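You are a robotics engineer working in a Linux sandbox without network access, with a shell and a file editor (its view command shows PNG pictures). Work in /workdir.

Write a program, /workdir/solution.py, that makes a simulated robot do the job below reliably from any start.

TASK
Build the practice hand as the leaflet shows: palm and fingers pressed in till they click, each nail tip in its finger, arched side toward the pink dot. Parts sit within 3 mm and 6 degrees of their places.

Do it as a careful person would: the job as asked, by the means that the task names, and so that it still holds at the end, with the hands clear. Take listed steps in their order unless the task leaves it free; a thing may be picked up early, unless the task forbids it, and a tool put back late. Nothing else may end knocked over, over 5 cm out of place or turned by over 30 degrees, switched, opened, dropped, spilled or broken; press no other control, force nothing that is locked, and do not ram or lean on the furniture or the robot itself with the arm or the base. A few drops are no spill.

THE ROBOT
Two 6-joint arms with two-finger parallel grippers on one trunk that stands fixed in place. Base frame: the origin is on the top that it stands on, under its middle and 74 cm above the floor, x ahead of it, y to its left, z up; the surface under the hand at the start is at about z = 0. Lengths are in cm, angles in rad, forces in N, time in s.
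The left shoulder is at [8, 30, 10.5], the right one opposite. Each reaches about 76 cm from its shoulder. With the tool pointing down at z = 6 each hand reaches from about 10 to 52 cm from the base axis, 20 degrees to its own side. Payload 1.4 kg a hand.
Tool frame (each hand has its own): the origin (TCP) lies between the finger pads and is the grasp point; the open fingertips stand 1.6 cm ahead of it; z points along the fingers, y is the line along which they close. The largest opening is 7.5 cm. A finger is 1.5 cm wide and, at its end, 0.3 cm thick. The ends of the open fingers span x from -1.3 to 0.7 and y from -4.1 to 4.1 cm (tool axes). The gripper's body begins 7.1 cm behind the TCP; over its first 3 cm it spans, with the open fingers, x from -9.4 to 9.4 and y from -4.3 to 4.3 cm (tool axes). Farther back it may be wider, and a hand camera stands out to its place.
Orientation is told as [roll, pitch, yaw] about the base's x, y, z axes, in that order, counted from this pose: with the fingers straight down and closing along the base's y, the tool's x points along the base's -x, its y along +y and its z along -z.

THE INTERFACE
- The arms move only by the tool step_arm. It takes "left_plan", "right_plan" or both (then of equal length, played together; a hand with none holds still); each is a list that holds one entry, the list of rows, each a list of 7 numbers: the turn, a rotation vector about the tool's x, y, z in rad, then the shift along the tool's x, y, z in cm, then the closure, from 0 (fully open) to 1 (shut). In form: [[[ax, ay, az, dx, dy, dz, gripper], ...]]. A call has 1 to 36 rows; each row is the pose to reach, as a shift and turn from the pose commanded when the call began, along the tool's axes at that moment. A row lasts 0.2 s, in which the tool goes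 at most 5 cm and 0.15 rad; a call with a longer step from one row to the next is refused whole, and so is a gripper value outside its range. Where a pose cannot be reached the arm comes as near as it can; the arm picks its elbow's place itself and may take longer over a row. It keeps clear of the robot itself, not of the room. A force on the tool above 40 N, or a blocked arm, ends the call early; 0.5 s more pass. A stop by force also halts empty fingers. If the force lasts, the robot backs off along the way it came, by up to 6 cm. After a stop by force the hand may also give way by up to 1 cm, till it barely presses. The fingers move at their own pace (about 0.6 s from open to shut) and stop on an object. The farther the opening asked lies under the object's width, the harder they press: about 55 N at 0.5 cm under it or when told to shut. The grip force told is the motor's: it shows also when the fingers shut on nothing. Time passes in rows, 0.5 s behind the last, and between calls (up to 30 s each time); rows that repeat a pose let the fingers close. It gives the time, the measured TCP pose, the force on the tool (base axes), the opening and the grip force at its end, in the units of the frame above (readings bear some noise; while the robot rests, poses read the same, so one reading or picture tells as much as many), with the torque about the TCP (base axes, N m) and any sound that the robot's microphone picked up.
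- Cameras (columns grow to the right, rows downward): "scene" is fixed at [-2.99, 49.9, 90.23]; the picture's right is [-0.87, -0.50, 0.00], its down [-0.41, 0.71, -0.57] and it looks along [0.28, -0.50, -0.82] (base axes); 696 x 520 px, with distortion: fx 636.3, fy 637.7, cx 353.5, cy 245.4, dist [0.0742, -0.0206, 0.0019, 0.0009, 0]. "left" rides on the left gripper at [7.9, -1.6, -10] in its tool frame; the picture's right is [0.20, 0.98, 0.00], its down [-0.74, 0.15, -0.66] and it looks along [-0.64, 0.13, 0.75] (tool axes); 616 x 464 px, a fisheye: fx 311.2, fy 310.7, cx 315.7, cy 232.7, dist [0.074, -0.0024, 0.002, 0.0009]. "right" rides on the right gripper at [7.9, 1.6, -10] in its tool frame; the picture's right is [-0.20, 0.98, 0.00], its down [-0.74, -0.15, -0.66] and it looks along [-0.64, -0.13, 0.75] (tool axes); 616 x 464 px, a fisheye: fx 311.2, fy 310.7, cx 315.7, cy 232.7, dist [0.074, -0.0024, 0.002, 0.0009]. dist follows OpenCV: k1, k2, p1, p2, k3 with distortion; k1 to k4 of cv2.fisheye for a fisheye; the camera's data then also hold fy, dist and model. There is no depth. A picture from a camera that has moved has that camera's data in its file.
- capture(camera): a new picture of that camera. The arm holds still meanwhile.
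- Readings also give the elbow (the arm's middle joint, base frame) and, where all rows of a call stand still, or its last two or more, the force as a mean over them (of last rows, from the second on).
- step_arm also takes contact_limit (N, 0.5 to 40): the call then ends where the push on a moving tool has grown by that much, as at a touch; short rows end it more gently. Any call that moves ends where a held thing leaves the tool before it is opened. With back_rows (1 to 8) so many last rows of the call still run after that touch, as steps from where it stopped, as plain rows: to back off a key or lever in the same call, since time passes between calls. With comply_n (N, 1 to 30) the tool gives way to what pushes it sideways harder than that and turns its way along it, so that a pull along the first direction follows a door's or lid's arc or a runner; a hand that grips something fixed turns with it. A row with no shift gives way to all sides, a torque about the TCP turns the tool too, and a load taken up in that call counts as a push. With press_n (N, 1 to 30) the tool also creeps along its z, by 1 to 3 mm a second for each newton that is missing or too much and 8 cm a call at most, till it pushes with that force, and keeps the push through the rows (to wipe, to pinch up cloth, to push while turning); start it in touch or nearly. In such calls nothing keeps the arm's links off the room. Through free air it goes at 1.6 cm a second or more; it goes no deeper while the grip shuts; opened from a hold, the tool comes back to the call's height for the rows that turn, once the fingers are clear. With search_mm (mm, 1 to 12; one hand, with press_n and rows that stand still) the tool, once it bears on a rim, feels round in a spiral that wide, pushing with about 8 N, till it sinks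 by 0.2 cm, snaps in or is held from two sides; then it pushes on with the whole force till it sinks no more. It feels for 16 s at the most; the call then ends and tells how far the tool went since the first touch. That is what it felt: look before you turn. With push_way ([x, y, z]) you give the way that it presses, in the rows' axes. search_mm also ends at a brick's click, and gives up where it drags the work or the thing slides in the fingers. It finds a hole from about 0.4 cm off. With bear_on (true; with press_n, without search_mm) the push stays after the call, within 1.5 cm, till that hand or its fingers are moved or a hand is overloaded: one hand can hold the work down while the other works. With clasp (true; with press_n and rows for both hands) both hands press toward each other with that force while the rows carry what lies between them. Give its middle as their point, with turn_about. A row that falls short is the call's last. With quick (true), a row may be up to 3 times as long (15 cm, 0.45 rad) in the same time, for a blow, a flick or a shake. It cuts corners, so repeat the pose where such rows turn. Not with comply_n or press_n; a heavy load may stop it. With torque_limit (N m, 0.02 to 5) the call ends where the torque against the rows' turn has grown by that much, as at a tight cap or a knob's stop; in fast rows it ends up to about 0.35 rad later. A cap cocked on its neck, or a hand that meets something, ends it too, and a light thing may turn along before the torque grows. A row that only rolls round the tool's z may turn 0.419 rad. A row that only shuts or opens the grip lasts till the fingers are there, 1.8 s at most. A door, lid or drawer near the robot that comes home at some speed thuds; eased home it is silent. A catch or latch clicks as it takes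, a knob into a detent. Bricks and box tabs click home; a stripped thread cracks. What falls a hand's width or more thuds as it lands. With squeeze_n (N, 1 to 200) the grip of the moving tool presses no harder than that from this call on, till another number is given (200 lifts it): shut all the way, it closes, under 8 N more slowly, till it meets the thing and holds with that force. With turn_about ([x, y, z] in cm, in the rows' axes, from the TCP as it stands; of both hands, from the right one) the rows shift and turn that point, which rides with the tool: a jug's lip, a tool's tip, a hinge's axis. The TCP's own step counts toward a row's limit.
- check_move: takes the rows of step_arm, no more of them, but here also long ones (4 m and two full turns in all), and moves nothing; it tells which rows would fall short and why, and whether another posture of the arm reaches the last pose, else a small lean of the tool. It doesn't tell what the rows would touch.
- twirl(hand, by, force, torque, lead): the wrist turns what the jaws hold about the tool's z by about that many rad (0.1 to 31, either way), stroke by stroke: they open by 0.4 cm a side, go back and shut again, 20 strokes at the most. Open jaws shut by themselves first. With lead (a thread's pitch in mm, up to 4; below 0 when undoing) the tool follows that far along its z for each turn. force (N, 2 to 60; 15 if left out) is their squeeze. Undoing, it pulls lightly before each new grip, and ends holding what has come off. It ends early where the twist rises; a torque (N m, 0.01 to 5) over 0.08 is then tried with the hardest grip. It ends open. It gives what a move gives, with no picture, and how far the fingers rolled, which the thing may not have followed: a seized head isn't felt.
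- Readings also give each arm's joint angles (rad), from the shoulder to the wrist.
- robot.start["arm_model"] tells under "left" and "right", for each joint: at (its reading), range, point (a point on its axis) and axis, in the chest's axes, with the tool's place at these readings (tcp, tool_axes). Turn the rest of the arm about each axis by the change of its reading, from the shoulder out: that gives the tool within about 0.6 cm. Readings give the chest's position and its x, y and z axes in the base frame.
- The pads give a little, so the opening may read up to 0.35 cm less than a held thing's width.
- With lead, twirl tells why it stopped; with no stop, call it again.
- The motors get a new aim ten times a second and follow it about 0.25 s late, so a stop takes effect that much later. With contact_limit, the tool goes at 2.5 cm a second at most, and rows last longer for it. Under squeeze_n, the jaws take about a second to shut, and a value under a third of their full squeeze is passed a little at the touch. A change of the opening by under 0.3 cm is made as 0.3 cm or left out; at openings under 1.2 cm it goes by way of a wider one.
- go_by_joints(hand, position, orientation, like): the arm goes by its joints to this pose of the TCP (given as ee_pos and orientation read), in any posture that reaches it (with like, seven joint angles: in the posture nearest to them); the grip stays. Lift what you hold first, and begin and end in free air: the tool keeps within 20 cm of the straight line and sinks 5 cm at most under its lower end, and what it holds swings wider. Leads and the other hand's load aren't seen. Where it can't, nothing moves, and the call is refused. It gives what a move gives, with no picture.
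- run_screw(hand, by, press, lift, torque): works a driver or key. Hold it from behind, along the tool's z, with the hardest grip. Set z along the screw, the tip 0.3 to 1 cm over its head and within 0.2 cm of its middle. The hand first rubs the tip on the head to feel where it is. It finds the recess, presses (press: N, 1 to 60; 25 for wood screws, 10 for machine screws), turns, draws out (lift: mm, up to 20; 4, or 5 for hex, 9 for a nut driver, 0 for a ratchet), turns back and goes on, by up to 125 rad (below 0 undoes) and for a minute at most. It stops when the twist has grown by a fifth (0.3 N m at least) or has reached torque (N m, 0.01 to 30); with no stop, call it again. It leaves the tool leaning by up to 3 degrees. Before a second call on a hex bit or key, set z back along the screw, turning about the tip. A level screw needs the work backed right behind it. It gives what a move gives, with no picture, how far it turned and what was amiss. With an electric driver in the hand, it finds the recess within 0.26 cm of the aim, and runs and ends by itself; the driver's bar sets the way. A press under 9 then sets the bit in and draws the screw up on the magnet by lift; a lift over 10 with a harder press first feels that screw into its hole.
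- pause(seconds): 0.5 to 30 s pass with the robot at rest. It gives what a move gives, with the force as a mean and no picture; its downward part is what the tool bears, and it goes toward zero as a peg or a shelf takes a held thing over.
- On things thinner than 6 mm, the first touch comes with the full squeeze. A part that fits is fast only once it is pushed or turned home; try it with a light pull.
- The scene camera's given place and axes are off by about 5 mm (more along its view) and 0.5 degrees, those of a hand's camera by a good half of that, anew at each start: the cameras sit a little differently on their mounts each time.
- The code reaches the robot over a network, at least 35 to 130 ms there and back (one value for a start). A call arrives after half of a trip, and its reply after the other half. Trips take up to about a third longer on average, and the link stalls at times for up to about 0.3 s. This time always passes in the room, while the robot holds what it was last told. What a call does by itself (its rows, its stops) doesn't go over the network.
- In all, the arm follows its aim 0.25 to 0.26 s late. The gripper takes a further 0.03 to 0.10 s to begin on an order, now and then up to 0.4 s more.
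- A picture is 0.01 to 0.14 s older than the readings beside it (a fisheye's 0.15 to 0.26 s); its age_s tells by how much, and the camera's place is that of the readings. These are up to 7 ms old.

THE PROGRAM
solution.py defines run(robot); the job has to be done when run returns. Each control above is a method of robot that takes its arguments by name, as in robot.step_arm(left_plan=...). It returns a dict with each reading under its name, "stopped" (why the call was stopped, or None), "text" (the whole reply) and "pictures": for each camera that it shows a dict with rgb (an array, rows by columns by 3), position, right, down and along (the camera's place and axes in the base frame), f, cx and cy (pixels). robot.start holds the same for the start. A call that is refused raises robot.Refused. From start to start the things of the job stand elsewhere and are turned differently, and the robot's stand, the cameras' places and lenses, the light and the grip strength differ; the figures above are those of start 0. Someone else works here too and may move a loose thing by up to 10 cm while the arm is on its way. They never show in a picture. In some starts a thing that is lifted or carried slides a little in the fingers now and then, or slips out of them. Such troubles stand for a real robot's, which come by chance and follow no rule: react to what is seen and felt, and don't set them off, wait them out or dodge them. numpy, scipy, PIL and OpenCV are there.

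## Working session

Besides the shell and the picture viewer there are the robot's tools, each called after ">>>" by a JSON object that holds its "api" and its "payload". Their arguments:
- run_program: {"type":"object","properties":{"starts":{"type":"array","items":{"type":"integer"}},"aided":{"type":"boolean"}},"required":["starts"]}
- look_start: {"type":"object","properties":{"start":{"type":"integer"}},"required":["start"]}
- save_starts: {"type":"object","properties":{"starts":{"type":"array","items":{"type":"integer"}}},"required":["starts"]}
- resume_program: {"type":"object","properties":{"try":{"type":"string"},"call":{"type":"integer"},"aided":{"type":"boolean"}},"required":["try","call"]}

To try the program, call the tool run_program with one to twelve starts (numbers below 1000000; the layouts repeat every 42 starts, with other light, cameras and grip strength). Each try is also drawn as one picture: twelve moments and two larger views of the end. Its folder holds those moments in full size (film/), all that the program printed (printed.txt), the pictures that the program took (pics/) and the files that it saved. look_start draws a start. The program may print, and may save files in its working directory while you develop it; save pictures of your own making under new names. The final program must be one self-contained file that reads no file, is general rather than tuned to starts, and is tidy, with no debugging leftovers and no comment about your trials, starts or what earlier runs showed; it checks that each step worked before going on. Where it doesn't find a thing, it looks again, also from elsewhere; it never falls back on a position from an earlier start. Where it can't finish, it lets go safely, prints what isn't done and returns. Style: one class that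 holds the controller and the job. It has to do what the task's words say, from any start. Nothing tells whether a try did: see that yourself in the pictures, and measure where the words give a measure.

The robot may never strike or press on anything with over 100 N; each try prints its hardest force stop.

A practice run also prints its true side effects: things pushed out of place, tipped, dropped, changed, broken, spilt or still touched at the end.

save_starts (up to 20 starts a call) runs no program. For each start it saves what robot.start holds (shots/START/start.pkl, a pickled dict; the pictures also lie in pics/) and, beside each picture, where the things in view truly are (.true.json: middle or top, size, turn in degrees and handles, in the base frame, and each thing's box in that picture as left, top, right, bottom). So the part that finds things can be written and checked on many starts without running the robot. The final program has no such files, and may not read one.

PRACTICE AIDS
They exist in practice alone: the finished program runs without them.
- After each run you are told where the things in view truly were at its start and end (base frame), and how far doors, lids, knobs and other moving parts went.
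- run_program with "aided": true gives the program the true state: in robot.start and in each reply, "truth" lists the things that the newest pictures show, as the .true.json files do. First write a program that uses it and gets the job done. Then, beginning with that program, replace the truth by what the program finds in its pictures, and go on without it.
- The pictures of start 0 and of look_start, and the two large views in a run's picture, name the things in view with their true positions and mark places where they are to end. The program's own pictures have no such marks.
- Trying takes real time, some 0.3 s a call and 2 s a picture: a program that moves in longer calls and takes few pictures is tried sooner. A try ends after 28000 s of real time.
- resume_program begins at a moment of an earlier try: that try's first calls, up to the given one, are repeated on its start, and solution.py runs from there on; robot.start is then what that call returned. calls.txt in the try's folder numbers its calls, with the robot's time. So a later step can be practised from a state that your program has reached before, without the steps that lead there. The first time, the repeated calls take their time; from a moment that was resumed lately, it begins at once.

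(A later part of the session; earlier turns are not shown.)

```bash
cd /workdir/dev; cat p50_control.py
```

```text
# ---------------------------------------------------------------- the robot and its job

# What an arm's readings leave out, joint by joint: a fixed offset, give under torque, slack and a
# rest that changes with posture; then the shift and turn of its base. Means and deviations.
ARM_ERROR = np.array([[0] * 6, [1, 1, 0.5, 3, 5, 1], [-2.2, 0, 0, -0.2, 0, -1], [0] * 6, [0] * 6]) / 1000
ARM_DOUBT = np.array([[20, 25, 30, 35, 35, 35], [0.5, 0.5, 0.5, 1.5, 2, 1], [0.8] * 6, [1.5, 1.5, 1.5, 3, 3, 3],
                      [800, 800, 800, 15, 15, 15]]) / 1000
FRICTION_LAG = np.array([[5, 5, 5, 7, 7, 10], [0, 1.7, 1.9, 7, 7, 0]]) / 1000  # rad unloaded, and per N m
PICTURE_DOUBT = np.array([0.012] * 3 + [0.002] * 3)
EMPTY = 0.07  # jaws that shut further hold nothing
HANDOVER_COST, TRIES, ROLL_MARGIN = 2.5, 18, 10
GRIP_FORCES, TOP_FORCES, LONGEST_LEAD = (10, 15, 19, 23, 27), (15, 20, 24, 28, 32, 36), 24.0
UNSEATED = np.diag(np.square([0.05, 0.05, 0.2, 0.05, 0.05, 0.05]))
JARRED = np.diag(np.square([0.1, 0.1, 0.35, 0.22, 0.15, 0.1]))
SLIGHT = np.diag(np.square([0.1, 0.1, 0.02, 0.01, 0.01, 0.02]))


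class Trouble(Exception):
    """A step went wrong, and is to be tried again; a grave one counts as several tries."""

    def __init__(self, text, weight=1):
        super().__init__(text)
        self.weight = weight


class HandBuilder:
    """Drives both arms, keeps an estimate of where everything is, and builds the practice hand."""

    def __init__(self, robot):
        self.robot, self.rng = robot, np.random.default_rng(0)
        self.spread = np.zeros((0, 0))  # covariance of all that is estimated
        self.arms, self.things, self.cameras = {}, {}, {}
        for hand in SIDE:
            arm = SimpleNamespace(name=hand, error=ARM_ERROR.copy(), slot=self.new_slot(ARM_DOUBT.ravel()),
                                  q=None, aim=None, closure=0.0, opening=FULL_OPENING, held=None, hold=None,
                                  synced=False, friction=np.outer([-1, 1], np.ones(6)), lead=np.zeros(6))
            self.arms[hand] = arm
            self.cameras[hand] = self.new_body(hand, None, arm, nominal_mount(hand), [0.25] * 3 + [0.004] * 3)
        for name, shape in KINDS.items():
            self.things[name] = self.new_body(name, shape)
        for name, (rack, T) in RACKED.items():
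            self.put(self.things[name], self.things[rack], T, IN_SEAT)
        self.unseen = [LOW_THINGS, LEAFLET_ZONE, *CORNER_WALLS]  # what may stand in the way, for all that is known
        self.shunned = []  # hands and tool poses at which something went wrong
        self.sounds, self.fit = [], None
        self.lenses = robot.start["pictures"]
        self.gains = {name: np.ones(3) for name in self.cameras}
        self.read(robot.start)

    # ------------------------------------------------------------ the estimate

    def new_slot(self, doubt):
        size = len(self.spread)
        self.spread = np.pad(self.spread, (0, len(doubt)))
        self.spread[size:, size:] = np.diag(np.square(doubt))
        return slice(size, size + len(doubt))

    def new_body(self, name, kind, parent=None, T=None, doubt=(0,) * 6):
        """Something with a pose T on its parent (a body, an arm or the table); None while it isn't found."""
        return SimpleNamespace(name=name, kind=kind, parent=parent, T=T, slot=self.new_slot(doubt),
                               last=OPEN_TABLE, merit=0.0, sure=False, may_have_rolled=False, fell=False,
                               maybe_seated=False, clicked=False, pushed=0, unseen=0, missed=0, home=False)

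    def put(self, body, parent, T, doubt):
        """Sets a body anew; its doubt is six deviations or a covariance, in its own frame."""
        body.parent, body.T = parent, T
        self.spread[body.slot] = self.spread[:, body.slot] = 0
        self.loosen(body, doubt)

    def loosen(self, body, doubt):
        self.spread[body.slot, body.slot] += doubt if np.ndim(doubt) == 2 else np.diag(np.square(doubt))

    def reframe(self, body, T):
        """Takes a body to lie at T from where it was thought to lie, as surely as before."""
        into = adjoint(inv(T))
        body.T, self.spread = body.T @ T, self.spread.copy()
        self.spread[body.slot] = into @ self.spread[body.slot]
        self.spread[:, body.slot] = self.spread[:, body.slot] @ into.T

    def lay(self, body, T, far, turned, rolled=0.01, tilted=0.004):
        """Sets a body on the table, unsure by `far` along it, `turned` about the upright, `rolled` about its own z."""
        into = np.kron(np.eye(2), T[:3, :3].T)
        doubt = into @ np.diag(np.square([far, far, 4 * tilted, tilted, tilted, turned])) @ into.T
        doubt[5, 5] += rolled ** 2
        self.put(body, None, T, doubt)

    def lose(self, thing):
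        """Gives up a thing's place; one that fell just over its rack may have dropped back into it."""
        thing.last, held = self.where(thing)[:3, 3], self.is_arm(thing.parent)
        thing.parent, thing.T, thing.sure, thing.home, thing.fell = None, None, False, False, True
        if held and thing.name in RACKED:
            rack, T = self.things[RACKED[thing.name][0]], RACKED[thing.name][1]
            if self.is_found(rack) and norm((self.where(rack) @ T)[:3, 3] - thing.last) < 4:
                self.put(thing, rack, T, IN_SEAT)
                rack.sure = False

    def is_arm(self, body):
        return any(body is arm for arm in self.arms.values())

    def other(self, arm):
        return self.arms[OTHER[arm.name]]

    @staticmethod
    def error_terms(arm, q, lag):
        ones = np.ones_like(q)
        return np.stack([ones, weight_torque(arm.name, q) - STIFFNESS * lag, ones * np.tanh(lag / 0.004), ones], -2)

    def true_joints(self, arm, q, lag=0.0):
        return q + (self.error_terms(arm, q, lag) * arm.error[:4]).sum(-2)

    @staticmethod
    def base_error(arm):
        base = shift(*shoulder(arm.name))
        return base @ nudge(arm.error[4]) @ inv(base)

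    def tool_pose(self, arm, q, lag=0.0):
        return self.base_error(arm) @ fk(arm.name, self.true_joints(arm, q, lag))

    def joints_for(self, arm, T, lag=0.0):
        """The joint readings at which the tool truly stands at T."""
        q = ik(arm.name, inv(self.base_error(arm)) @ T)
        return q - (self.error_terms(arm, q - arm.error[0], lag) * arm.error[:4]).sum(-2)

    def where(self, body):
        if body is None:
            return np.eye(4)
        if self.is_arm(body):
            return self.tool_pose(body, body.q, body.aim - body.q)
        return self.where(body.parent) @ body.T

    def sway(self, body):
        """How a body moves in the base frame with each estimated number."""
        if body is None:
            return np.zeros((6, len(self.spread)))
        if self.is_arm(body):
            rates, lag = self.sway(None), body.aim - body.q
            joints = jacobian(body.name, self.true_joints(body, body.q, lag), np.zeros(3))
            rates[:, body.slot] = np.hstack([joints * term for term in self.error_terms(body, body.q, lag)]
                                            + [adjoint(shift(*shoulder(body.name)))])
            return rates
        rates = self.sway(body.parent)
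        rates[:, body.slot] += adjoint(self.where(body))
        return rates

    def relative_sway(self, body, reference):
        return adjoint(inv(self.where(body))) @ (self.sway(body) - self.sway(reference))

    def correct(self, change):
        for arm in self.arms.values():
            arm.error = arm.error + change[arm.slot].reshape(5, 6)
        for body in [*self.cameras.values(), *self.things.values()]:
            if body.T is not None:
                body.T = body.T @ nudge(change[body.slot])

    def memory(self):
        return (self.spread.copy(), [(arm, arm.error) for arm in self.arms.values()],
                [(body, body.T) for body in [*self.cameras.values(), *self.things.values()]])

    def recall(self, memory):
        self.spread = memory[0].copy()
        for arm, error in memory[1]:
            arm.error = error
        for body, T in memory[2]:
            body.T = T

    def found(self):
        return [thing for thing in self.things.values() if self.is_found(thing)]

    def is_found(self, body):
        return body is None or self.is_arm(body) or (body.T is not None and self.is_found(body.parent))

    # ------------------------------------------------------------ seeing

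    def capture(self, name):
        return self.develop(name, self.robot.capture(camera=name)["pictures"][name])

    def develop(self, name, pic):
        soft = cv2.GaussianBlur(pic["rgb"].astype(np.float32), (0, 0), 0.6) * self.gains[name].astype(np.float32)
        return dict(pic, name=name, soft=soft, grain=grain(soft))

    def stage(self, pic):
        """Lists in a picture all that is expected in it, in the camera's frame."""
        into = inv(self.where(self.cameras[pic["name"]]))
        shapes = [(arm, gripper_mesh(arm.opening)) for arm in self.arms.values()]
        shapes += [(thing, thing.kind.mesh) for thing in self.found()]
        pic["items"] = [SimpleNamespace(body=body, mesh=mesh, T=into @ self.where(body), pic=pic)
                        for body, mesh in shapes]
        balls = [self.arm_balls(arm, arm.q)[JAW_BALLS:] for arm in self.arms.values() if arm.name != pic["name"]]
        pic["balls"] = carried(into, np.vstack(balls + [filled(ROBOT_BODY[:2])]))
        return pic["items"]

    def match(self, pics, bodies, moved_by=None):
        """Fits bodies to pictures that were taken as the robot now stands; the estimate stays as it is."""
        items = [item for pic in pics for item in self.stage(pic) if any(item.body is body for body in bodies)
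                 and in_picture(pic, project(pic, app(item.T, item.mesh.corners[::3]))).any()]
        fit = SimpleNamespace(pics=pics, items=items, change=np.zeros(len(self.spread)), gained=0.0, strain=0.0)
        if items:
            A = np.vstack([self.relative_sway(item.body, self.cameras[item.pic["name"]]) for item in items])
            shared = self.spread @ A.T
            spread = A @ shared + np.diag(np.tile(PICTURE_DOUBT ** 2, len(items)))
            expected = np.zeros(len(A)) if moved_by is None else -A @ moved_by
            motions, weight = fit_items(items, expected, spread)
            pull = np.linalg.solve(spread, motions - expected)
            fit.change, fit.strain = shared @ pull - (0 if moved_by is None else moved_by), pull @ (motions - expected)
            fit.gained = shared @ np.linalg.solve(np.eye(len(A)) + weight @ spread, weight) @ shared.T
        return fit

    def accept(self, fit):
        self.correct(fit.change)
        self.spread = self.spread - fit.gained
        self.spread = (self.spread + self.spread.T) / 2

    # ------------------------------------------------------------ free space

    def arm_balls(self, arm, q, openings=None):
        gripper = gripper_balls(arm.name, *(openings or [arm.opening]))
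        q, base = self.true_joints(arm, q), self.base_error(arm)
        links = link_balls(arm.name, q)
        links[..., :3] = links[..., :3] @ base[:3, :3].T + base[:3, 3]
        return np.concatenate([carried(base @ fk(arm.name, q), gripper), links], -2)

    def rides_on(self, body, carrier):
        return body is carrier or (body is not None and not self.is_arm(body) and self.rides_on(body.parent, carrier))

    def obstacles(self, arm, ignore=()):
        things = [t for t in self.found() if not self.rides_on(t, arm) and not any(t is i for i in ignore)]
        return FIXTURES + self.unseen + [s for thing in things for s in placed(thing.kind.prisms, self.where(thing))]

    def room(self, arm, q, ignore=(), openings=None, partner=None):
        """The gap that postures leave to the table, the things, the other arm and the arm's own upper part."""
        other = self.other(arm)
        jaws, body, upper, fore = np.split(self.arm_balls(arm, q, openings), [-LINK_BALLS - BODY_BALLS, -LINK_BALLS, 4 - LINK_BALLS], -2)
        if arm.held is not None and not any(arm.held is i for i in ignore):
            jaws = np.concatenate([carried(self.tool_pose(arm, q) @ arm.held.T, arm.held.kind.balls), jaws], -2)
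        hand = np.concatenate([jaws[..., ::3, :], body], -2)[..., None, :]
        upper = np.concatenate([upper, fore[..., :1, :]], -2)[..., None, :, :]
        own = (norm(hand[..., :3] - upper[..., :3]) - hand[..., 3] - upper[..., 3]).min((-1, -2))
        balls = np.concatenate([jaws, np.concatenate([body, fore], -2) + [0, 0, 0, 0.7]], -2)
        partner = self.arm_balls(other, other.q) if partner is None else partner
        return np.min([gap_to_table(balls), gap_to_prisms(balls, self.obstacles(arm, ignore), 3.0),
                       gap_to_balls(balls, partner, 3.0), own], 0)

    # ------------------------------------------------------------ moving

    def read(self, reply):
        self.reply = reply
        self.sounds += re.findall("snap|pop|thud", str(reply.get("heard")))
        for hand, arm in self.arms.items():
            R = Rotation.from_euler("xyz", reply[hand + "_orientation"]).as_matrix() @ DOWN
            q, arm.opening = ik(hand, pose(R, reply[hand + "_ee_pos"])), reply[hand + "_grip_width"]
            if arm.q is not None:
                keep, rest = np.exp(-max(norm(q - arm.q) - 0.004, 0) / 0.8), np.arange(18, 24) + arm.slot.start
                arm.error[3] *= keep
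                self.spread[rest] *= keep
                self.spread[:, rest] *= keep
                self.spread[rest, rest] += (1 - keep ** 2) * ARM_DOUBT[3] ** 2
            arm.q = q
            if not arm.synced:
                arm.aim, arm.lead = q, np.zeros(6)
        return reply

    def sync(self, arm):
        """Gives the arm its present pose as its aim, so that later rows count from a known pose."""
        T = fk(arm.name, arm.q)
        try:
            reply = self.robot.go_by_joints(hand=arm.name, position=T[:3, 3].tolist(),
                                            orientation=Rotation.from_matrix(T[:3, :3] @ DOWN).as_euler("xyz").tolist())
        except self.robot.Refused:
            return
        arm.aim, arm.synced = arm.q, not reply["stopped"]
        self.read(reply)

    def play(self, aims, **options):
        """Sends rows of joint aims, by hand; tells whether all of them were played."""
        for hand in aims:
            if not self.arms[hand].synced:
                self.sync(self.arms[hand])
        aims = {hand: self.short_rows(self.arms[hand], rows) for hand, rows in aims.items()}
        count = max(len(rows) for rows in aims.values())
        for first in range(0, count, 36):
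            plans = {}
            for hand, rows in aims.items():
                arm = self.arms[hand]
                rows = rows[np.minimum(np.arange(first, min(first + 36, count)), len(rows) - 1)]
                steps = twist(inv(fk(hand, arm.aim)) @ fk(hand, rows))
                plans[hand + "_plan"] = [np.c_[steps[:, 3:], steps[:, :3], np.full(len(rows), arm.closure)].tolist()]
                arm.aim = rows[-1]
            reply = self.robot.step_arm(**plans, **options)
            whole = not reply["stopped"] and not any(re.search("out of reach|leant on", key) and hand in key
                                                     for key in reply for hand in aims)
            for hand in aims:
                self.arms[hand].synced &= whole
            self.read(reply)
            self.check_holds()
            if not whole:
                return False
        return True

    def check_holds(self):
        stopped = str(self.reply["stopped"])
        for arm in self.arms.values():
            part = arm.held
            if part is not None and (arm.opening < EMPTY or ("left the tool" in stopped and f"({arm.name} " in stopped)):
                arm.held = arm.hold = None
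                if part.parent is arm:
                    self.lose(part)
                    raise Trouble(f"the {part.name} slipped out of the {arm.name} hand")

    @staticmethod
    def short_rows(arm, rows):
        """Splits the rows that would step too far."""
        rows = np.vstack([arm.aim, rows])
        T = fk(arm.name, rows)
        steps = twist(inv(T[:-1]) @ T[1:])
        sizes = np.maximum(norm(steps[:, :3]) / 4.9, norm(steps[:, 3:]) / 0.147)
        parts = np.where(sizes < 1, 1, np.ceil(1.3 * sizes)).astype(int)
        return np.vstack([np.linspace(a, b, n + 1)[1:] for a, b, n in zip(rows, rows[1:], parts)])

    @staticmethod
    def paced(arm, way, pace):
        """Rows along a way through joint space, easing in and out; at pace 1 they are nearly the longest allowed."""
        way = np.vstack([way[:1]] + [between(a, b, 0.02) for a, b in zip(way, way[1:])])
        T = fk(arm.name, way)
        steps = twist(inv(T[:-1]) @ T[1:])
        costs = np.max([norm(steps[:, :3]) / 4.2, norm(steps[:, 3:]) / 0.125, abs(np.diff(way, axis=0)).max(1) / 0.16], 0)
        marks = np.r_[0, np.cumsum(costs + 1e-9)]
        count = int(np.ceil(marks[-1] / pace)) + 2
        speeds = np.minimum(np.minimum(np.arange(1, count + 1), np.arange(count, 0, -1)) * 0.5, 1)
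        speeds[[0, -1]] = 0.35
        at = np.cumsum(speeds) / speeds.sum() * marks[-1]
        return np.stack([np.interp(at, marks, joint) for joint in way.T], -1)

    @staticmethod
    def lags(arm, q):
        """How far friction holds each joint back on its way down and on its way up."""
        return arm.friction * (FRICTION_LAG[0] + FRICTION_LAG[1] * abs(weight_torque(arm.name, q)))

    def led(self, arm, rows):
        """Aims that run ahead of the wanted joint angles by what friction holds each joint back."""
        aims, last = [], arm.q
        arm.lead = np.clip(arm.aim - arm.q, *self.lags(arm, arm.q))
        for q in rows:
            arm.lead = np.clip(arm.lead + 6 * (q - last), *self.lags(arm, q))
            aims.append(q + arm.lead)
            last = q
        return aims

    def follow(self, ways, pace=1.0, hold=2, learn=True):
        """Takes arms from where they are along ways through joint space; if hindered, they back off."""
        aims, moving, tracks = {}, {}, {}
        for hand, way in ways.items():
            arm = self.arms[hand]
            if not arm.synced:
                self.sync(arm)
            way = np.vstack([arm.q, way])
            moving[hand], tracks[hand] = way[-1] - way[-2], self.paced(arm, way, pace)
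            rows = self.led(arm, tracks[hand])
            aims[hand] = rows + rows[-1:] * hold
        whole = self.play(aims)
        for hand in () if whole else ways:
            reached = norm(tracks[hand] - self.arms[hand].q).argmin()
            self.play({hand: tracks[hand][reached::-1][:int(5 / pace)]})
        for hand in ways if whole and learn else ():
            arm = self.arms[hand]
            seen = np.clip(abs(arm.friction) * (arm.aim - arm.q) / self.lags(arm, arm.q), 0.3, 2)
            for friction, share, sign in zip(arm.friction, seen, (-1, 1)):
                friction += 0.2 * (sign * share - friction) * (sign * moving[hand] > 0.03)
        return whole

    def rest_postures(self, arm):
        s = SIDE[arm.name]
        return np.array([[yaw * s, q2, q3, q4, 0, 0] for yaw in (0.5, 0, -0.5)
                         for q2, q3, q4 in ((-0.5, 1.6, 1.0), (0.0, 1.1, 1.2))])

    def route(self, arm, goal):
        ends = self.tool_pose(arm, np.array([arm.q, goal]))
        exits = self.joints_for(arm, np.vstack([shift(0, 0, up) @ ends @ shift(0, 0, -back)
                                                for up, back in ((0, 4), (0, 8), (4, 0), (8, 0), (5, 5))]))
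        vias = np.vstack([exits[margin(exits) > 0.05], self.rest_postures(arm)])
        return find_route(arm.q, goal, lambda q: self.room(arm, q), vias, self.rng)

    def park(self, arm):
        rest = self.rest_postures(arm)[0]
        if abs(arm.q - rest).max() > 0.05:
            way, other = self.route(arm, rest), self.other(arm)
            if way is None and other.held is None:
                clear = self.route(other, self.rest_postures(other)[0])
                way = clear and self.follow({other.name: clear}) and self.route(arm, rest)
            if not way or not self.follow({arm.name: way}, hold=0, learn=False):
                raise Trouble(f"the {arm.name} arm can't go to its rest")

    def travel(self, arm, goal, onward=()):
        """Takes an arm to a posture; the other makes way if it stands near that or the onward postures."""
        other = self.other(arm)
        if margin(goal) < -0.01 or self.room(arm, goal, partner=NOBODY) < -0.1:
            raise Trouble(f"no room for the {arm.name} arm")
        balls = self.arm_balls(arm, np.vstack([goal, *onward]))
        if other.held is None and gap_to_balls(balls, self.arm_balls(other, other.q)).min() < 2.5:
            self.park(other)
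        way = self.route(arm, goal)
        if way is None and other.held is None:
            self.park(other)
            way = self.route(arm, goal)
        if way is None:
            raise Trouble(f"no free way for the {arm.name} arm")
        if not self.follow({arm.name: way}):
            self.shunned.append((arm, self.tool_pose(arm, goal)))
            raise Trouble(f"the {arm.name} arm was stopped: {self.reply['stopped']}")

    def line(self, arm, *corners):
        """Joint angles that take the tool straight from pose to pose, beginning where it is."""
        poses = [self.where(arm)]
        for corner in corners:
            start, step = poses[-1], twist(inv(poses[-1]) @ corner)
            count = 1 + int(norm(step[:3]) / 0.5 + norm(step[3:]) / 0.05)
            poses += list(start @ nudge(np.linspace(0, 1, count + 1)[1:, None] * step))
        return np.clip(self.joints_for(arm, np.array(poses[1:])), LOW, HIGH)

    def glide(self, arm, *corners, pace=0.2):
        if not self.follow({arm.name: self.line(arm, *corners)}, pace, learn=False):
            raise Trouble(f"the {arm.name} arm didn't get all the way")

    def ready_jaws(self, arm, opening):
        """Opens or shuts empty jaws where they meet nothing."""
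        if abs(opening - arm.opening) > 0.2:
            if self.room(arm, arm.q, openings=list(np.linspace(arm.opening, opening, 4))) < 0.8:
                self.park(arm)
            self.set_jaws(arm, opening)

    def set_jaws(self, arm, opening):
        arm.closure = float(np.clip(1 - opening / FULL_OPENING, 0, 1))
        self.play({arm.name: [arm.aim] * 2})
```

```bash
cd /workdir/dev; cat p60_plan.py p80_job.py
```

```text
    # ------------------------------------------------------------ choosing grips

    @staticmethod
    def pushing(arm, q, point, force):
        """How far the aims have to lie beyond the joints for the tool to bear on a point with a force (N)."""
        _, points, axes = chain(arm.name, q)
        return (np.cross(axes, point[..., None, :] - points) * force).sum(-1) / 100 / STIFFNESS

    def compliance(self, arm, q, point):
        """How far the aim has to run ahead for each newton of downward push (cm)."""
        return 100 * (self.pushing(arm, q, point, Z) ** 2 * STIFFNESS).sum(-1)

    def passing_costs(self, arm, tools, holds, ignore, care=0.1):
        """For each hold: how awkward its row of tool poses is for an arm; infinite if one can't be reached."""
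        q = self.joints_for(arm, tools)
        slack, costs = margin(q).min(-1), np.full(len(q), np.inf)
        spans, other = np.array([(hold.opening, hold.width) for hold in holds]), self.other(arm)
        parked = self.arm_balls(other, self.rest_postures(other)[0])[-LINK_BALLS:] + [0, 0, 0, 1.0]
        for span in np.unique(spans[slack > 0.04], axis=0):
            k = np.flatnonzero((slack > 0.04) & (spans == span).all(1))
            gaps = self.room(arm, q[k], ignore, list(set(span)), parked).min(-1)
            costs[k] = np.where(gaps > 0.02, 0.05 / slack[k] + care / (abs(gaps) + 0.06), np.inf)
        for T in [T for shunner, T in self.shunned if shunner is arm]:
            apart = inv(T) @ tools
            costs += 1.5 * np.exp(-norm(apart[..., :3, 3]) ** 2 / 25 - 5 * (3 - np.trace(apart[..., :3, :3], 0, -2, -1))).max(-1)
        return costs

    def pick_costs(self, arm, part, holds, T=None):
        tools = (self.where(part) if T is None else T) @ np.array([hold.T for hold in holds])
        tools = np.stack([tools @ shift(0, 0, -4), tools @ shift(0, 0, -1.5), tools, shift(0, 0, 2.5) @ tools], 1)
        return self.passing_costs(arm, tools, holds, [part]) + [hold.cost for hold in holds]

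    def seat_pose(self, part):
        return self.where(self.things[SEATS[part.name].base]) @ SEATS[part.name].T

    def place_costs(self, arm, part, holds):
        """The cost of seating a part with each hold (rows) in each of its like turns (columns)."""
        place, seat, costs = SEATS[part.name], self.seat_pose(part), []
        for turned in part.kind.turns:
            held = turned @ np.array([hold.T for hold in holds])
            way = [1.5 * place.aside + 2.3 * Z, 0.6 * place.aside + 1.2 * Z, -0.3 * Y, (0.3 - 2.5 * place.lean) * Y]
            tools = seat @ np.stack([held, held @ shift(0, 0, -1.5), held @ shift(0, 0, -3.5)]
                                    + [shift(*point + place.depth * Z) @ held for point in way], 1)
            cost = self.passing_costs(arm, tools, holds, [part], 0.25) + 0.8 * np.arccos(np.clip(-held[:, 2, 2], -1, 1)) ** 2
            if place.clicks:
                q = self.joints_for(arm, tools[:, 0])
                cost += self.press_costs(arm, q, seat[:3, 3])
            costs.append(cost)
        return np.transpose(costs)

    def press_costs(self, arm, q, point):
        return (6 * np.maximum(-margin(q + self.pushing(arm, q, point, -30 * Z)), 0)
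                + 4 * np.maximum(self.compliance(arm, q, point) - 0.45, 0))

    def push_costs(self, arm, part, pushes):
        tools = self.where(part) @ np.array([push.T for push in pushes])
        costs = 2 * self.press_costs(arm, self.joints_for(arm, tools), app(self.where(part), pushes[0].point))
        tools = np.stack([tools @ shift(0, 0, -4), shift(0, 0, -HOVER) @ tools], 1)
        return costs + self.passing_costs(arm, tools, pushes, [part], 0.25) + [push.cost for push in pushes]

    def resting_place(self, arm, part, hold, slant):
        """A pose on the table, clear of other things, in which a held part can be let go and is best taken again.

        With `slant`, the part may stand aslant by about that much, to tip over from there.
        """
        count = 2000
        rests = np.array([rest @ turned for rest in part.kind.rests for turned in part.kind.turns])
        rests = rests[self.rng.integers(len(rests), size=count)] @ pose(rz(self.rng.uniform(-np.pi, np.pi, count) * part.kind.rolls))
        slants = self.rng.normal(0, slant, (count, 3)) * [1, 1, 0]
        places = pose(rz(self.rng.uniform(-np.pi, np.pi, count)) @ rexp(slants), self.rng.uniform([18, -35, 0], [48, 35, 0], (count, 3)))
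        places = places @ rests
        places[:, 2, 3] -= app(places, part.kind.mesh.corners)[..., 2].min(1)
        clear = gap_to_prisms(carried(places, part.kind.balls), self.obstacles(arm, [part]), 8.0)
        tools = places @ hold.T
        tools = np.stack([shift(0, 0, 4) @ tools, tools, tools @ shift(0, 0, -4)], 1)
        costs = self.passing_costs(arm, tools, [hold] * count, [part]) + np.where(clear > 2 + 3 * slant, -0.2 * clear, np.inf)
        best = places[self.shortlist(costs + 0.03 * norm(places[:, :3, 3] - OPEN_TABLE) + 3 * norm(slants), 6)]
        return min(best, key=lambda T: 0 if slant else self.choose_pick(part, T).cost, default=None)

    def choose_pick(self, part, T=None):
        """The arm and the hold to take a part with, if any; it is handed over where no hold does for both ends."""
        holds, choices = part.kind.holds, []
        picks = {hand: self.pick_costs(arm, part, holds, T) for hand, arm in self.arms.items()}
        for hand, arm in self.arms.items():
            k = np.flatnonzero(np.isfinite(picks[hand]))
            if len(k):
                costs = picks[hand][k] + np.minimum(self.place_costs(arm, part, [holds[i] for i in k]).min(1), 100)
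                choices.append((costs.min(), arm, holds[k[costs.argmin()]]))
        if choices and min(choice[0] for choice in choices) > HANDOVER_COST + 1.5:
            for hand, arm in self.arms.items():
                passing = self.plan_handover(arm, part, holds, picks[hand])
                if passing:
                    choices.append((passing.cost, arm, passing.given))
        cost, arm, hold = min(choices, key=lambda choice: choice[0], default=(np.inf, None, None))
        return SimpleNamespace(cost=cost, arm=arm, hold=hold)

    def shortlist(self, costs, count):
        order = np.argsort(costs + self.rng.uniform(0, 1, len(costs)))[:count]
        return order[np.isfinite(costs[order])]

    def pair_costs(self, arm, holds, others):
        """How tight it gets for each hold of an arm (rows) beside each hold of the other arm (columns)."""
        a, b = (np.array([carried(hold.T, gripper_balls(hand, hold.opening, hold.width)) for hold in some])
                for hand, some in ((arm.name, holds), (OTHER[arm.name], others)))
        for balls in (a, b):
            balls[:, -BODY_BALLS:, 3] += 0.5
        gaps = np.array([(cdist(balls[:, :3], b[..., :3].reshape(-1, 3)) - balls[:, 3:]).min(0) for balls in a])
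        gaps = (gaps.reshape(len(a), len(b), -1) - b[..., 3]).min(-1)
        return np.where(gaps > 0.45, HANDOVER_COST + 0.5 / np.maximum(gaps - 0.25, 0.2), np.inf)

    def plan_handover(self, giver, part, holds, costs):
        """Two holds that leave each other room, and a place in the air where both arms reach them.

        The taker's hold either serves for seating the part, or for giving it back to a hold that does.
        """
        taker, takes = self.other(giver), part.kind.holds
        own = np.array([hold.cost for hold in takes])
        onward, back = (self.place_costs(arm, part, takes).min(1) + own for arm in (taker, giver))
        gives, taken, best = self.shortlist(costs, 45), self.shortlist(onward, 45), self.shortlist(back, 30)
        returned = {}
        if len(best):
            spare = self.rng.permutation(len(takes))[:110]
            via = self.pair_costs(taker, [takes[j] for j in spare], [takes[j] for j in best]) + back[best] + own[spare, None]
            returned = {j: takes[best[row.argmin()]] for j, row in zip(spare, via) if row.min() < onward[j]}
            onward[spare] = np.minimum(onward[spare], via.min(1))
            taken = np.union1d(taken, spare)
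        if not len(gives) or not len(taken):
            return None
        pairs = costs[gives, None] + self.pair_costs(giver, [holds[i] for i in gives], [takes[j] for j in taken]) + onward[taken]
        for _ in range(25):
            i, j = np.unravel_index(pairs.argmin(), pairs.shape)
            if not np.isfinite(pairs[i, j]):
                break
            given, take = holds[gives[i]], takes[taken[j]]
            place = self.meeting_place(giver, part, given, take)
            if place is not None and taken[j] in returned and self.meeting_place(taker, part, take, returned[taken[j]]) is None:
                pairs[:, j] = np.inf
            elif place is not None:
                return SimpleNamespace(cost=pairs[i, j], given=given, taken=take, place=place)
            pairs[:, j] += 0.3
            pairs[i, j] = np.inf
        return None

    def meeting_place(self, giver, part, given, taken):
        taker, back = self.other(giver), np.array([np.eye(4), shift(0, 0, -5)])

        def reach(places):
            give, take = (self.joints_for(arm, places[:, None] @ hold.T @ back) for arm, hold in ((giver, given), (taker, taken)))
            return give, take, np.minimum(margin(give), margin(take)).min(1)

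        low, high = np.array([[20, -15, 14], [42, 18, 36]])
        places = pose(Rotation.random(3000, self.rng).as_matrix(), self.rng.uniform(low, high, (3000, 3)))
        places = places[np.argsort(-reach(places)[2])[:50]]
        near = places[:, None] @ nudge(self.rng.normal(0, [3, 3, 3, 0.2, 0.2, 0.2], (1500, 6))).reshape(50, 30, 4, 4)
        near[..., :3, 3] = np.clip(near[..., :3, 3], low, high)
        places = np.vstack([places, near[np.arange(50), reach(near.reshape(-1, 4, 4))[2].reshape(50, 30).argmax(1)]])
        give, take, slack = reach(places)
        k = np.flatnonzero(slack > 0.12)
        if not len(k):
            return None
        a, b = self.arm_balls(giver, give[k, 0])[:, JAW_BALLS:, None], self.arm_balls(taker, take[k, 0])[:, None, -LINK_BALLS:]
        c, d = self.arm_balls(taker, take[k, 0])[:, JAW_BALLS:, None], self.arm_balls(giver, give[k, 0])[:, None, -LINK_BALLS:]
        gaps = np.min([(norm(a[..., :3] - b[..., :3]) - a[..., 3] - b[..., 3]).min((1, 2)),
                       (norm(c[..., :3] - d[..., :3]) - c[..., 3] - d[..., 3]).min((1, 2)),
                       self.room(giver, give[k], [part], None, NOBODY).min(1),
                       self.room(taker, take[k], [part], None, NOBODY).min(1),
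                       gap_to_prisms(np.c_[places[k, :3, 3], np.full(len(k), 8.0)][:, None], self.obstacles(giver, [part]))], 0)
        merit = np.where(gaps > 2.5, np.minimum(slack[k], 0.4) - 0.01 * places[k, 2, 3], -np.inf)
        return places[k[merit.argmax()]] if np.isfinite(merit.max()) else None

    def shoves(self, part, count=500):
        """Pushes along the table that keep a part clear of other things: where they touch, their strokes, its poses."""
        T = self.where(part)
        skin = app(T, cloud(part.kind.mesh, part.kind.tone)[::3]) * [1, 1, 0]
        middle, size = skin.mean(0), 0.7 * norm(skin.std(0))
        heading, aside, length = self.rng.uniform([-np.pi, 0.1, 2.5], [np.pi, 0.9, 9], (count, 3)).T
        along, across = np.moveaxis(skin @ rz(heading), -1, 0)[:2]
        line = across.min(1) + aside * np.ptp(across, axis=1)
        touches = skin[(along + 100 * (abs(across - line[:, None]) > 0.3)).argmin(1)]
        strokes = rz(heading)[:, :, 0] * length[:, None]
        places, yaws, poses = np.tile(middle, (count, 1)), np.zeros(count), []
        for _ in range(8):
            lever, step = (rz(yaws) @ (touches - middle)[..., None])[..., 0], strokes / 8
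            slide = (size ** 2 * step + lever * (lever * step).sum(1)[:, None]) / (size ** 2 + norm(lever)[:, None] ** 2)
            places, yaws = places + slide, yaws + np.cross(lever, slide)[:, 2] / size ** 2
            poses.append(pose(rz(yaws), places) @ shift(*-middle) @ T)
        poses = np.stack(poses, 1)
        solids = self.obstacles(self.arms["left"], [part])
        gaps = gap_to_prisms(carried(poses, part.kind.balls), solids)
        least = min(gap_to_prisms(carried(T, part.kind.balls), solids) - 0.1, 1.2)
        merit = np.minimum(gaps[:, -1], 4) - 0.1 * norm(places - OPEN_TABLE) + self.rng.uniform(0, 3, count)
        k = np.argsort(-merit)
        k = k[(gaps[k].min(1) > least) & (abs(yaws[k]) < 1.3)]
        return touches[k], strokes[k], poses[k]

    def plan_shove(self, part):
        """A push with shut jaws that should leave a part where it can be taken, or nearer to that."""
        T, plans = self.where(part), []
        for touch, stroke, poses in zip(*self.shoves(part)):
            lean = np.c_[self.rng.uniform(-0.6, 0.6, (150, 2)), np.zeros(150)]
            R = rexp(lean) @ rz(self.rng.uniform(-np.pi, np.pi, 150)) @ DOWN
            tools = pose(R, touch + 0.6 * Z - R @ [0.05, 0, 1.46])
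            tools = tools[gap_to_prisms(carried(shift(*-unit(stroke)) @ tools, gripper_balls("left", 0)),
                                        placed(part.kind.prisms, T)) > 0.1]
            starts, ends = shift(*-1.8 * unit(stroke)) @ tools, shift(*stroke) @ tools
            rows = np.stack([starts @ shift(0, 0, -4), starts, (starts + ends) / 2, ends, shift(0, 0, 4) @ ends], 1)
            holds = [SimpleNamespace(T=inv(T) @ start, opening=0.0, width=0.0) for start in starts]
            costs = {hand: self.passing_costs(arm, rows, holds, [part]) for hand, arm in self.arms.items()}
            hand = min(costs, key=lambda hand: costs[hand].min(initial=np.inf))
            if np.isfinite(costs[hand]).any():
                picks = [min(self.pick_costs(arm, part, part.kind.holds, after).min() for arm in self.arms.values())
                         for after in poses[[4, 7]]]
                cost = costs[hand].min() + np.minimum(picks, 8).sum() + 0.3 * norm(poses[-1, :3, 3] - OPEN_TABLE)
                plans.append(SimpleNamespace(cost=cost, arm=self.arms[hand],
                                             hold=holds[costs[hand].argmin()], stroke=stroke + 1.8 * unit(stroke), after=poses[-1]))
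            if len(plans) == 20:
                break
        return min(plans, key=lambda plan: plan.cost, default=None)
    # ------------------------------------------------------------ the job

    def advance(self, part):
        """Does the next thing that brings a part nearer to its place."""
        if not self.things["stand"].sure:
            return self.locate(self.things["stand"])
        if self.is_arm(part.parent):
            arm, hold = part.parent, self.present_hold(part.parent)
            if part.unseen >= 3:
                return self.lay_down(arm)
            cost = self.place_costs(arm, part, [hold]).min()
            plan = cost > 5.5 and self.plan_handover(arm, part, [hold], np.zeros(1))
            print('held %.1f' % cost, plan and '%.1f' % plan.cost)  # DEV
            if plan and plan.cost < cost:
                return self.hand_over(arm, plan)
            return self.insert(arm) if cost < 9 else self.lay_down(arm)
        base = self.things[SEATS[part.name].base]
        if part.parent is base and not part.sure:
            return self.inspect_seat(part)
        if part.parent is base and (part.clicked or (part.pushed < 3 and not self.is_askew(part))):
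            return self.push_home(part)
        if not self.is_found(part) and part.maybe_seated:
            part.maybe_seated = False
            return self.inspect_seat(part)
        if part.parent is not base and not (self.is_found(part) and (part.parent or part).sure):
            self.locate(part)
        choice = self.choose_pick(part)
        if choice.hold is None or (part.missed >= 3 and part.parent is None):
            return self.shove(part)
        print('pick', part.name, choice.arm.name, '%.1f' % choice.cost, 'tool z', choice.hold.T[:3, 2], 'y', choice.hold.T[:3, 1])  # DEV
        return self.pick(choice.arm, part, choice.hold)

    def mount(self, part):
        tries, self.sounds, self.shunned = TRIES, [], []
        while tries > 0:
            tries -= 1
            try:
                self.advance(part)
            except Trouble as trouble:
                print(f"{part.name}: {trouble}")
                tries -= trouble.weight - 1
                self.shunned += [(arm, self.where(arm)) for arm in self.arms.values()]
            if part.home:
                return
        raise Trouble(f"the {part.name} couldn't be put in its place")

    def stand_clear(self):
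        """Sets down what is still held, and takes both hands away from the work."""
        for _ in range(3):
            for arm in self.arms.values():
                try:
                    if arm.held is not None:
                        self.lay_down(arm)
                    self.park(arm)
                except Trouble as trouble:
                    print(trouble)

    def build(self):
        try:
            self.survey()
            self.checkpoint('survey')  # DEV
            for name in SEATS:
                self.mount(self.things[name])
                self.checkpoint(name)  # DEV
            for name in STEPS[-1]:  # a last look at each nail, which also shows that its finger still stands
                self.things[name].home = self.things[name].sure = False
                self.mount(self.things[name])
        except Trouble as trouble:
            print(trouble)
        self.stand_clear()
        missing = [name for name in SEATS if not self.things[name].home]
        print("Not done: " + ", ".join(missing) if missing else "The hand is built.")


def run(robot):
    HandBuilder(robot).build()
```

```bash
cd /workdir/dev; cat p70_hands.py
```

```text
    # ------------------------------------------------------------ taking and handing over

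    def close_in(self, arm, part, hold):
        """Brings the jaws to a hold on a part, by sight."""
        def tool(back=0.0):
            return self.where(part) @ hold.T @ shift(0, 0, -back)

        subject = part.parent if getattr(part.parent, "name", "").endswith("rack") else part
        eyes = [arm, part.parent] if self.is_arm(part.parent) else [arm]
        self.ready_jaws(arm, hold.opening)
        self.travel(arm, self.joints_for(arm, tool(4)), [self.joints_for(arm, tool())])
        if not (self.study(eyes, subject, self.family(part), SLIGHT)
                and (self.shows(part) or self.recognise(self.fit.pics, part, self.family(part), UNSEATED, [JARRED] * 12))):
            subject.sure = False
            raise Trouble(f"the {part.name} isn't where it was")
        subject.sure = True
        self.check_roll(subject)
        if self.room(arm, self.joints_for(arm, tool()), [part]) < -0.25:
            raise Trouble(f"no room for the jaws at the {part.name}")
        flip, trim = pose(rx(np.pi)), np.zeros(3)
        run = self.run_up(arm, tool(2.2) @ flip, flip, oval(1, 1, 0, count=600))
        for start, back, near, strokes in ((3.2, 2.2, 0.4, 3), (2.2, 0, 0.2, 4)):
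            for _ in range(strokes):
                self.peck(arm, np.array([tool(start), tool(back)]) @ shift(*trim), run)
                self.settle()
                miss = app(inv(tool(back)), self.where(arm)[:3, 3])
                print('   close_in miss', back, miss * 10)  # DEV
                trim -= 0.75 * miss * (1 if back or miss[2] > -0.5 else np.array([1, 1, 0]))
                if norm(miss) < near and abs(miss @ tool()[2, :3]) < 0.7 * near or norm(miss) > 3:
                    break
            if norm(miss) > 1.75 * near:
                self.glide(arm, tool(4))
                raise Trouble(f"the jaws don't get to the {part.name}")

    def grasp(self, arm, part, hold):
        T = inv(self.where(arm)) @ self.where(part)
        arm.closure = 1.0
        for squeeze, rows in ((5, 7), (200, 3)):
            self.play({arm.name: [arm.aim] * rows}, squeeze_n=squeeze)
        print('   grasp width', arm.opening, hold.width)  # DEV
        if not max(hold.width - 0.7, EMPTY) < arm.opening < hold.width + 0.4:
            (part.parent or part).sure = False
            self.release(arm, hold.opening)
            raise Trouble(f"the jaws didn't close on the {part.name}")
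        self.put(part, arm, shift(0, -app(T, hold.point)[1], 0) @ T, IN_SEAT)
        self.loosen(part, self.in_hand(part))
        arm.held, arm.hold = part, hold

    def release(self, arm, opening):
        """Opens the jaws and draws them back."""
        arm.held = arm.hold = None
        self.set_jaws(arm, opening)
        self.glide(arm, self.where(arm) @ shift(0, 0, -4))

    @staticmethod
    def in_hand(part, slide=1, pivot=1, twisted=1):
        """How far a held part may have slid, pivoted and twisted between the pads."""
        into = adjoint(inv(part.T) @ shift(0.05, 0, 0.85))
        return into @ np.diag(np.square([0.15 * slide, 0.08, 0.15 * slide, 0.045 * twisted, 0.09 * pivot, 0.045 * twisted])) @ into.T

    def check_held(self, eyes, part, about=()):
        """Sees how a part sits in the jaws, where it may have slid; a nail held flat shows only to the other hand."""
        if part.parent.hold.width < 0.5 and len(eyes) == 1:
            return
        wider = [self.in_hand(part, 2, 4, 1), self.in_hand(part, 3, 2, 4)] * 14
        if not self.study(eyes, part, about, self.in_hand(part), wider):
            part.unseen += 1
            self.things["stand"].sure &= not about
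            raise Trouble(f"the {part.name} doesn't show in the jaws")
        part.unseen = 0
        self.check_roll(part)

    def pick(self, arm, part, hold):
        place = SEATS[part.name]
        rise = 0.4 + (place.depth if part.parent is self.things[place.base] else PEG)
        part.missed += 1
        self.close_in(arm, part, hold)
        self.grasp(arm, part, hold)
        part.clicked, part.pushed, part.unseen, part.missed = False, 0, 0, 0
        self.glide(arm, shift(0, 0, rise) @ self.where(arm), pace=0.1)
        self.glide(arm, shift(0, 0, 2) @ self.where(arm))
        self.check_held([arm], part)

    def present_hold(self, arm):
        return SimpleNamespace(**dict(vars(arm.hold), T=inv(arm.held.T)))

    def hand_over(self, giver, plan):
        part, taker = giver.held, self.other(giver)
        self.travel(giver, self.joints_for(giver, plan.place @ plan.given.T))
        self.check_held([giver], part)
        self.close_in(taker, part, plan.taken)
        self.grasp(taker, part, plan.taken)
        self.release(giver, plan.given.opening)
        self.check_held([taker, giver], part)

    def lay_down(self, arm):
        """Sets the held part down on a free spot of the table."""
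        part, hold = arm.held, self.present_hold(arm)
        for slant in (0.0, 0.3, 1.2):
            rest = self.resting_place(arm, part, hold, slant)
            if rest is not None:
                break
        else:
            raise Trouble(f"no way to set the {part.name} down")
        self.travel(arm, self.joints_for(arm, shift(0, 0, 4) @ rest @ hold.T))
        self.glide(arm, shift(0, 0, -0.3) @ rest @ hold.T, pace=0.12)
        self.settle()
        rest[:2, 3] = self.where(part)[:2, 3]
        self.lay_found(part, rest, 0.4, 0.05)
        part.sure = False
        if slant or part.unseen:
            self.lose(part)
        self.release(arm, hold.opening)

    def shove(self, part):
        """Pushes a part that can't be taken as it lies."""
        plan, part.missed = part.parent is None and self.plan_shove(part), 0
        if not plan:
            raise Trouble(f"no way to take the {part.name}", 3)
        print('shove', plan.arm.name, '%.1f' % plan.cost, plan.stroke, fmt(twist(inv(self.where(part)) @ plan.after)))  # DEV
        self.close_in(plan.arm, part, plan.hold)
        end = shift(*plan.stroke) @ self.where(plan.arm)
        self.lay_found(part, plan.after, 1.0, 0.2)
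        part.sure = False
        self.glide(plan.arm, end, pace=0.12)
        self.glide(plan.arm, shift(*-unit(plan.stroke)) @ end, shift(*(4 * Z - unit(plan.stroke))) @ end)
        self.ready_jaws(plan.arm, FULL_OPENING)

    # ------------------------------------------------------------ seating

    def run_up(self, arm, top, held, aside):
        """A joint motion to lead into a stroke down the z of `top`, so that no joint sticks or turns back in it."""
        ends = self.joints_for(arm, top @ np.array([np.eye(4), shift(0, 0, -1)]) @ held)
        offsets = self.rng.uniform(-1, 1, (600, 6)) * [0.25, 0.25, 0.5, 0.04, 0.04, 0.06]
        offsets[:, :3] += 0.55 * aside + 1.3 * Z
        runs, slope = ends[0] - self.joints_for(arm, top @ nudge(offsets) @ held), ends[1] - ends[0]
        along = np.where(abs(slope) > 0.003, runs * np.sign(slope), abs(runs))
        merit = np.minimum(along / [0.012, 0.02, 0.02, 0.02, 0.02, 0.02], 1).sum(1)
        merit += 100 * np.minimum(margin(ends[0] - runs) - 0.02, 0) + 8 * np.minimum(self.room(arm, ends[0] - runs) - 0.4, 0)
        return runs[merit.argmax()]

    def peck(self, arm, tools, run):
        """One smooth stroke through two tool poses, after drawing back by the run-up."""
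        lag = np.where(run < 0, *self.lags(arm, arm.q))
        top, bottom = self.joints_for(arm, tools, lag)
        back = np.linspace(arm.q, top, 3)[1:].tolist() + np.linspace(top, top - run, 4)[1:].tolist()
        stroke = np.linspace(top, bottom, max(5, int(3.5 * norm(tools[1, :3, 3] - tools[0, :3, 3]))))[1:]
        rows = np.vstack([back, top - run, np.linspace(top - run, top, 7)[1:], stroke, bottom])
        return self.play({arm.name: np.vstack([self.led(arm, rows[:6]), rows[6:] + lag])})

    def offset(self, part):
        return twist(inv(self.seat_pose(part)) @ self.where(part))

    def is_in(self, part):
        offset = self.offset(part)
        return offset[2] < SEATS[part.name].depth - 0.3 and norm(offset[:2]) < 0.33

    def is_askew(self, part):
        """Whether a part stands in its seat in a way that pressing doesn't mend."""
        offset = self.offset(part)
        return abs(offset[5]) > 0.5 or (SEATS[part.name].lean > 0 and offset[3] > 0.026)

    def wriggle(self, arm, part):
        """Bears lightly on a part that has caught the rim of its seat, and turns it to and fro till it slips in."""
        start = self.where(part)
        give = self.pushing(arm, arm.q, start[:3, 3], -3 * Z)
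        for before, after in zip((0, 1, -1, 2, -2, 3), (1, -1, 2, -2, 3, -3)):
            tools = start @ pose(rz(0.05 * np.linspace(before, after, 5)[1:])) @ inv(part.T)
            self.play({arm.name: np.clip(self.led(arm, self.joints_for(arm, tools)) + give, LOW, HIGH)})
            print('   wriggle', after, fmt(self.offset(part) - SEATS[part.name].depth * np.eye(6)[2]))  # DEV
            if self.is_in(part) or norm(self.offset(part)[:2]) > 0.3:
                break

    def square_up(self, arm, part):
        """Turns a part that stands in its seat to the middle of its play."""
        turned = pose(rz(-np.clip(self.offset(part)[5], -0.05, 0.05) * np.linspace(0.25, 1, 4)))
        self.follow({arm.name: self.joints_for(arm, self.where(part) @ turned @ inv(part.T))}, 0.12, learn=False)
        print('   square', fmt(self.offset(part)))  # DEV

    def enter(self, arm, part, eyes):
        """Pecks at a seat till the part is in its mouth, correcting by sight after each stroke."""
        place, trim, aloft = SEATS[part.name], np.zeros(6), True
        about = self.family(self.things[place.base])
        mouth = shift(0, 0, place.depth)
        run = self.run_up(arm, self.seat_pose(part) @ mouth, inv(part.T), place.aside)
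        for attempt in range(10):
            heights, front = ((0.8, 0.4), 2 * place.lean) if aloft else ((0.25, -0.65), 0)
            around = 0.05 * np.sqrt(max(attempt - 3, 0)) * (rz(2.4 * attempt) @ X)
            frames = self.seat_pose(part) @ mouth @ pose(None, np.outer(heights, Z) - front * Y + around)
            self.peck(arm, frames @ nudge(trim) @ shift(0, 0 if aloft else place.lean, 0) @ inv(part.T), run)
            self.settle()
            miss = twist(inv(frames[1]) @ self.where(part))
            self.recognise([self.capture(eye.name) for eye in eyes], part, about, self.in_hand(part))
            offset = self.offset(part) - twist(mouth)
            print('   peck', attempt, 'miss', fmt(miss), 'off', fmt(offset))  # DEV
            if not aloft and not self.is_in(part) and offset[2] < -0.06 and norm(offset[:2]) < 0.15:
                self.wriggle(arm, part)
            if self.is_in(part):
                return
            if offset[2] > (1.6 if aloft else 0.6) or norm(trim[:3]) > 2.5 or (aloft and attempt == 3):
                break
            trim -= 0.7 * miss * (1 if aloft else np.array([1, 1, 0, 0, 0, 0.5]))
            aloft &= norm(miss[:3]) > 0.5
        self.glide(arm, shift(0, 0, 2.5) @ self.where(arm))
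        raise Trouble(f"the {part.name} doesn't go into its place")

    def press(self, arm, tool, point, forces):
        """Bears down on a point in ever harder pulses, till a click is heard or the tool slides past its due pose."""
        q, self.sounds = self.joints_for(arm, tool), []
        give, most = self.pushing(arm, q, point, -Z), LONGEST_LEAD / self.compliance(arm, q, point)
        for force in np.unique(np.minimum(forces, most)):
            pulse = np.r_[np.arange(2, force - 2, 3.5), force, force - 1, force, np.arange(force - 3, 2, -4.5), 2, 2]
            whole = self.play({arm.name: np.clip(q + pulse[:, None] * give, LOW, HIGH)})
            print('   press %.0f' % force, 'c %.2f' % (24 / most), (self.where(arm) - tool)[:3, 3] * 10, self.sounds)  # DEV
            if "snap" in self.sounds or not whole or (tool - self.where(arm))[2, 3] > 0.45:
                break

    def clicked(self):
        return [sound for sound in self.sounds if sound != "thud"][-1:] == ["snap"]

    def insert(self, arm):
        part, other = arm.held, self.other(arm)
        place = SEATS[part.name]
        base = self.things[place.base]
        turned = part.kind.turns[self.place_costs(arm, part, [self.present_hold(arm)]).argmin()]
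        self.reframe(part, inv(turned))

        def tool(height, aside=0.0, yaw=0.0):
            return self.seat_pose(part) @ pose(rz(yaw), height * Z + aside * place.aside) @ inv(part.T)

        way = self.joints_for(arm, np.array([tool(place.depth + 2.3, 1.5), tool(place.depth), tool(0), tool(0) @ shift(0, 0, -4)]))
        self.travel(arm, way[0], way)
        mouth = self.seat_pose(part) @ shift(0, 0, place.depth)
        points = app(mouth, np.stack(grid([-0.6, 0.6], [-0.5], [0.1, 0.8, 1.5]), -1))
        own = unit((tool(place.depth) @ self.cameras[arm.name].T)[:3, 3] - mouth[:3, 3])
        for reach in ((11, 20), (20, 28)):
            if self.watch(other, points, reach, (0.15, 0.9), [part], self.arm_balls(arm, way),
                          lambda ways: norm(np.cross(ways, own)) - 0.5 * ways @ mouth[:3, 1]):
                break
        eyes, about = [arm, other], self.family(base)
        self.check_held(eyes, part, about)
        if not self.shows(base):
            self.things["stand"].sure = False
            raise Trouble(f"the {base.name} isn't where it was")
        self.glide(arm, tool(place.depth + 1.5, 0.5))
        self.sounds, part.maybe_seated = [], True
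        self.enter(arm, part, eyes)
        for attempt in range(3):
            height, yaw = self.offset(part)[[2, 5]]
            ease = 0.2 * (attempt > 0 and height < place.depth - 0.8)
            bottom = tool(-0.3, 0.7 * place.lean, yaw)  # a nail that is let go against its back wall tips forward
            self.follow({arm.name: self.line(arm, tool(height + ease, 0, yaw), bottom)}, 0.12, learn=False)
            self.study(eyes, part, about, self.in_hand(part))
            print('   down', fmt(self.offset(part)))  # DEV
            if self.offset(part)[2] < 0.4:
                break
        height = self.offset(part)[2]
        if not self.is_in(part):
            self.glide(arm, shift(0, 0, place.depth + 2 - height) @ self.where(arm))
            raise Trouble(f"the {part.name} doesn't slide into its place")
        if abs(self.offset(part)[5]) > 0.017 and not self.clicked():
            self.square_up(arm, part)
        if place.clicks and not self.clicked():
            self.press(arm, shift(0, 0, -height) @ self.where(arm), self.seat_pose(part)[:3, 3], GRIP_FORCES)
        self.put(part, base, place.T, UNSEATED)
        self.release(arm, arm.hold.opening)
        self.settle()
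        self.judge([self.capture(eye.name) for eye in eyes], part, height)

    def judge(self, pics, part, highest):
        """Sees whether a part is in its seat, how high it stands there, and whether it is home."""
        place, heights = SEATS[part.name], np.arange(0, max(highest, 0) + 0.25, 0.35)
        base, merits = self.things[place.base], []
        for height in heights:
            self.put(part, base, place.T @ shift(0, 0, height), UNSEATED)
            merits.append(self.quality(self.match(pics, self.family(part)), part) if len(heights) > 1 else 1)
        self.put(part, base, place.T @ shift(0, 0, heights[np.argmax(merits)]), UNSEATED)
        if not self.recognise(pics, part, self.family(part), UNSEATED):
            self.lose(part)
            raise Trouble(f"the {part.name} doesn't show in its place")
        offset = self.offset(part)
        print('   released', fmt(offset), self.sounds)  # DEV
        part.sure, part.clicked = True, self.clicked() or (part.clicked and "pop" not in self.sounds)
        part.home = part.clicked if place.clicks else offset[2] < 0.15
        part.home &= norm(offset[:3]) < 0.3 and norm(offset[3:5]) < 0.1 and (part.clicked or not self.is_askew(part))
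        if part.home:
            self.put(part, base, place.T, IN_SEAT)
        else:
            self.check_roll(part)

    def inspect_seat(self, part):
        """Takes a fresh look at a part's seat, with a free hand."""
        place, seat = SEATS[part.name], self.seat_pose(part)
        family = self.family(self.things[place.base])
        pic = self.look_at(app(seat, part.kind.balls[:, :3]), (14, 24), (0.1, 0.6), family,
                           lambda ways: 1.5 * (place.lean > 0) * abs(ways @ seat[:3, 0]) - ways @ seat[:3, 1])
        if pic is None:
            raise Trouble(f"no view of the {part.name}'s place")
        self.judge([pic], part, place.depth)

    def push_home(self, part):
        """Presses on the top of a part that stands in its seat, with shut jaws."""
        pushes, place = part.kind.pushes, SEATS[part.name]
        costs = {hand: self.push_costs(arm, part, pushes) for hand, arm in self.arms.items()}
        arm = self.arms[min(costs, key=lambda hand: costs[hand].min())]
        if not np.isfinite(costs[arm.name].min()):
            raise Trouble(f"no way to press on the {part.name}")
        push, height = pushes[costs[arm.name].argmin()], self.offset(part)[2]
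        print('   push', arm.name, '%.1f' % costs[arm.name].min(), push.T[:3, 2], push.T[:3, 0])  # DEV
        self.close_in(arm, part, push)
        part.pushed += 1
        tool = shift(0, 0, -HOVER - height) @ self.where(part) @ push.T
        self.follow({arm.name: self.line(arm, tool)}, 0.1, learn=False)
        self.press(arm, tool, app(self.where(part), push.point), TOP_FORCES if place.clicks else (4,))
        self.glide(arm, shift(0, 0, 1.5) @ self.where(arm), shift(0, 0, 1.5) @ self.where(arm) @ shift(0, 0, -3))
        self.inspect_seat(part)
```

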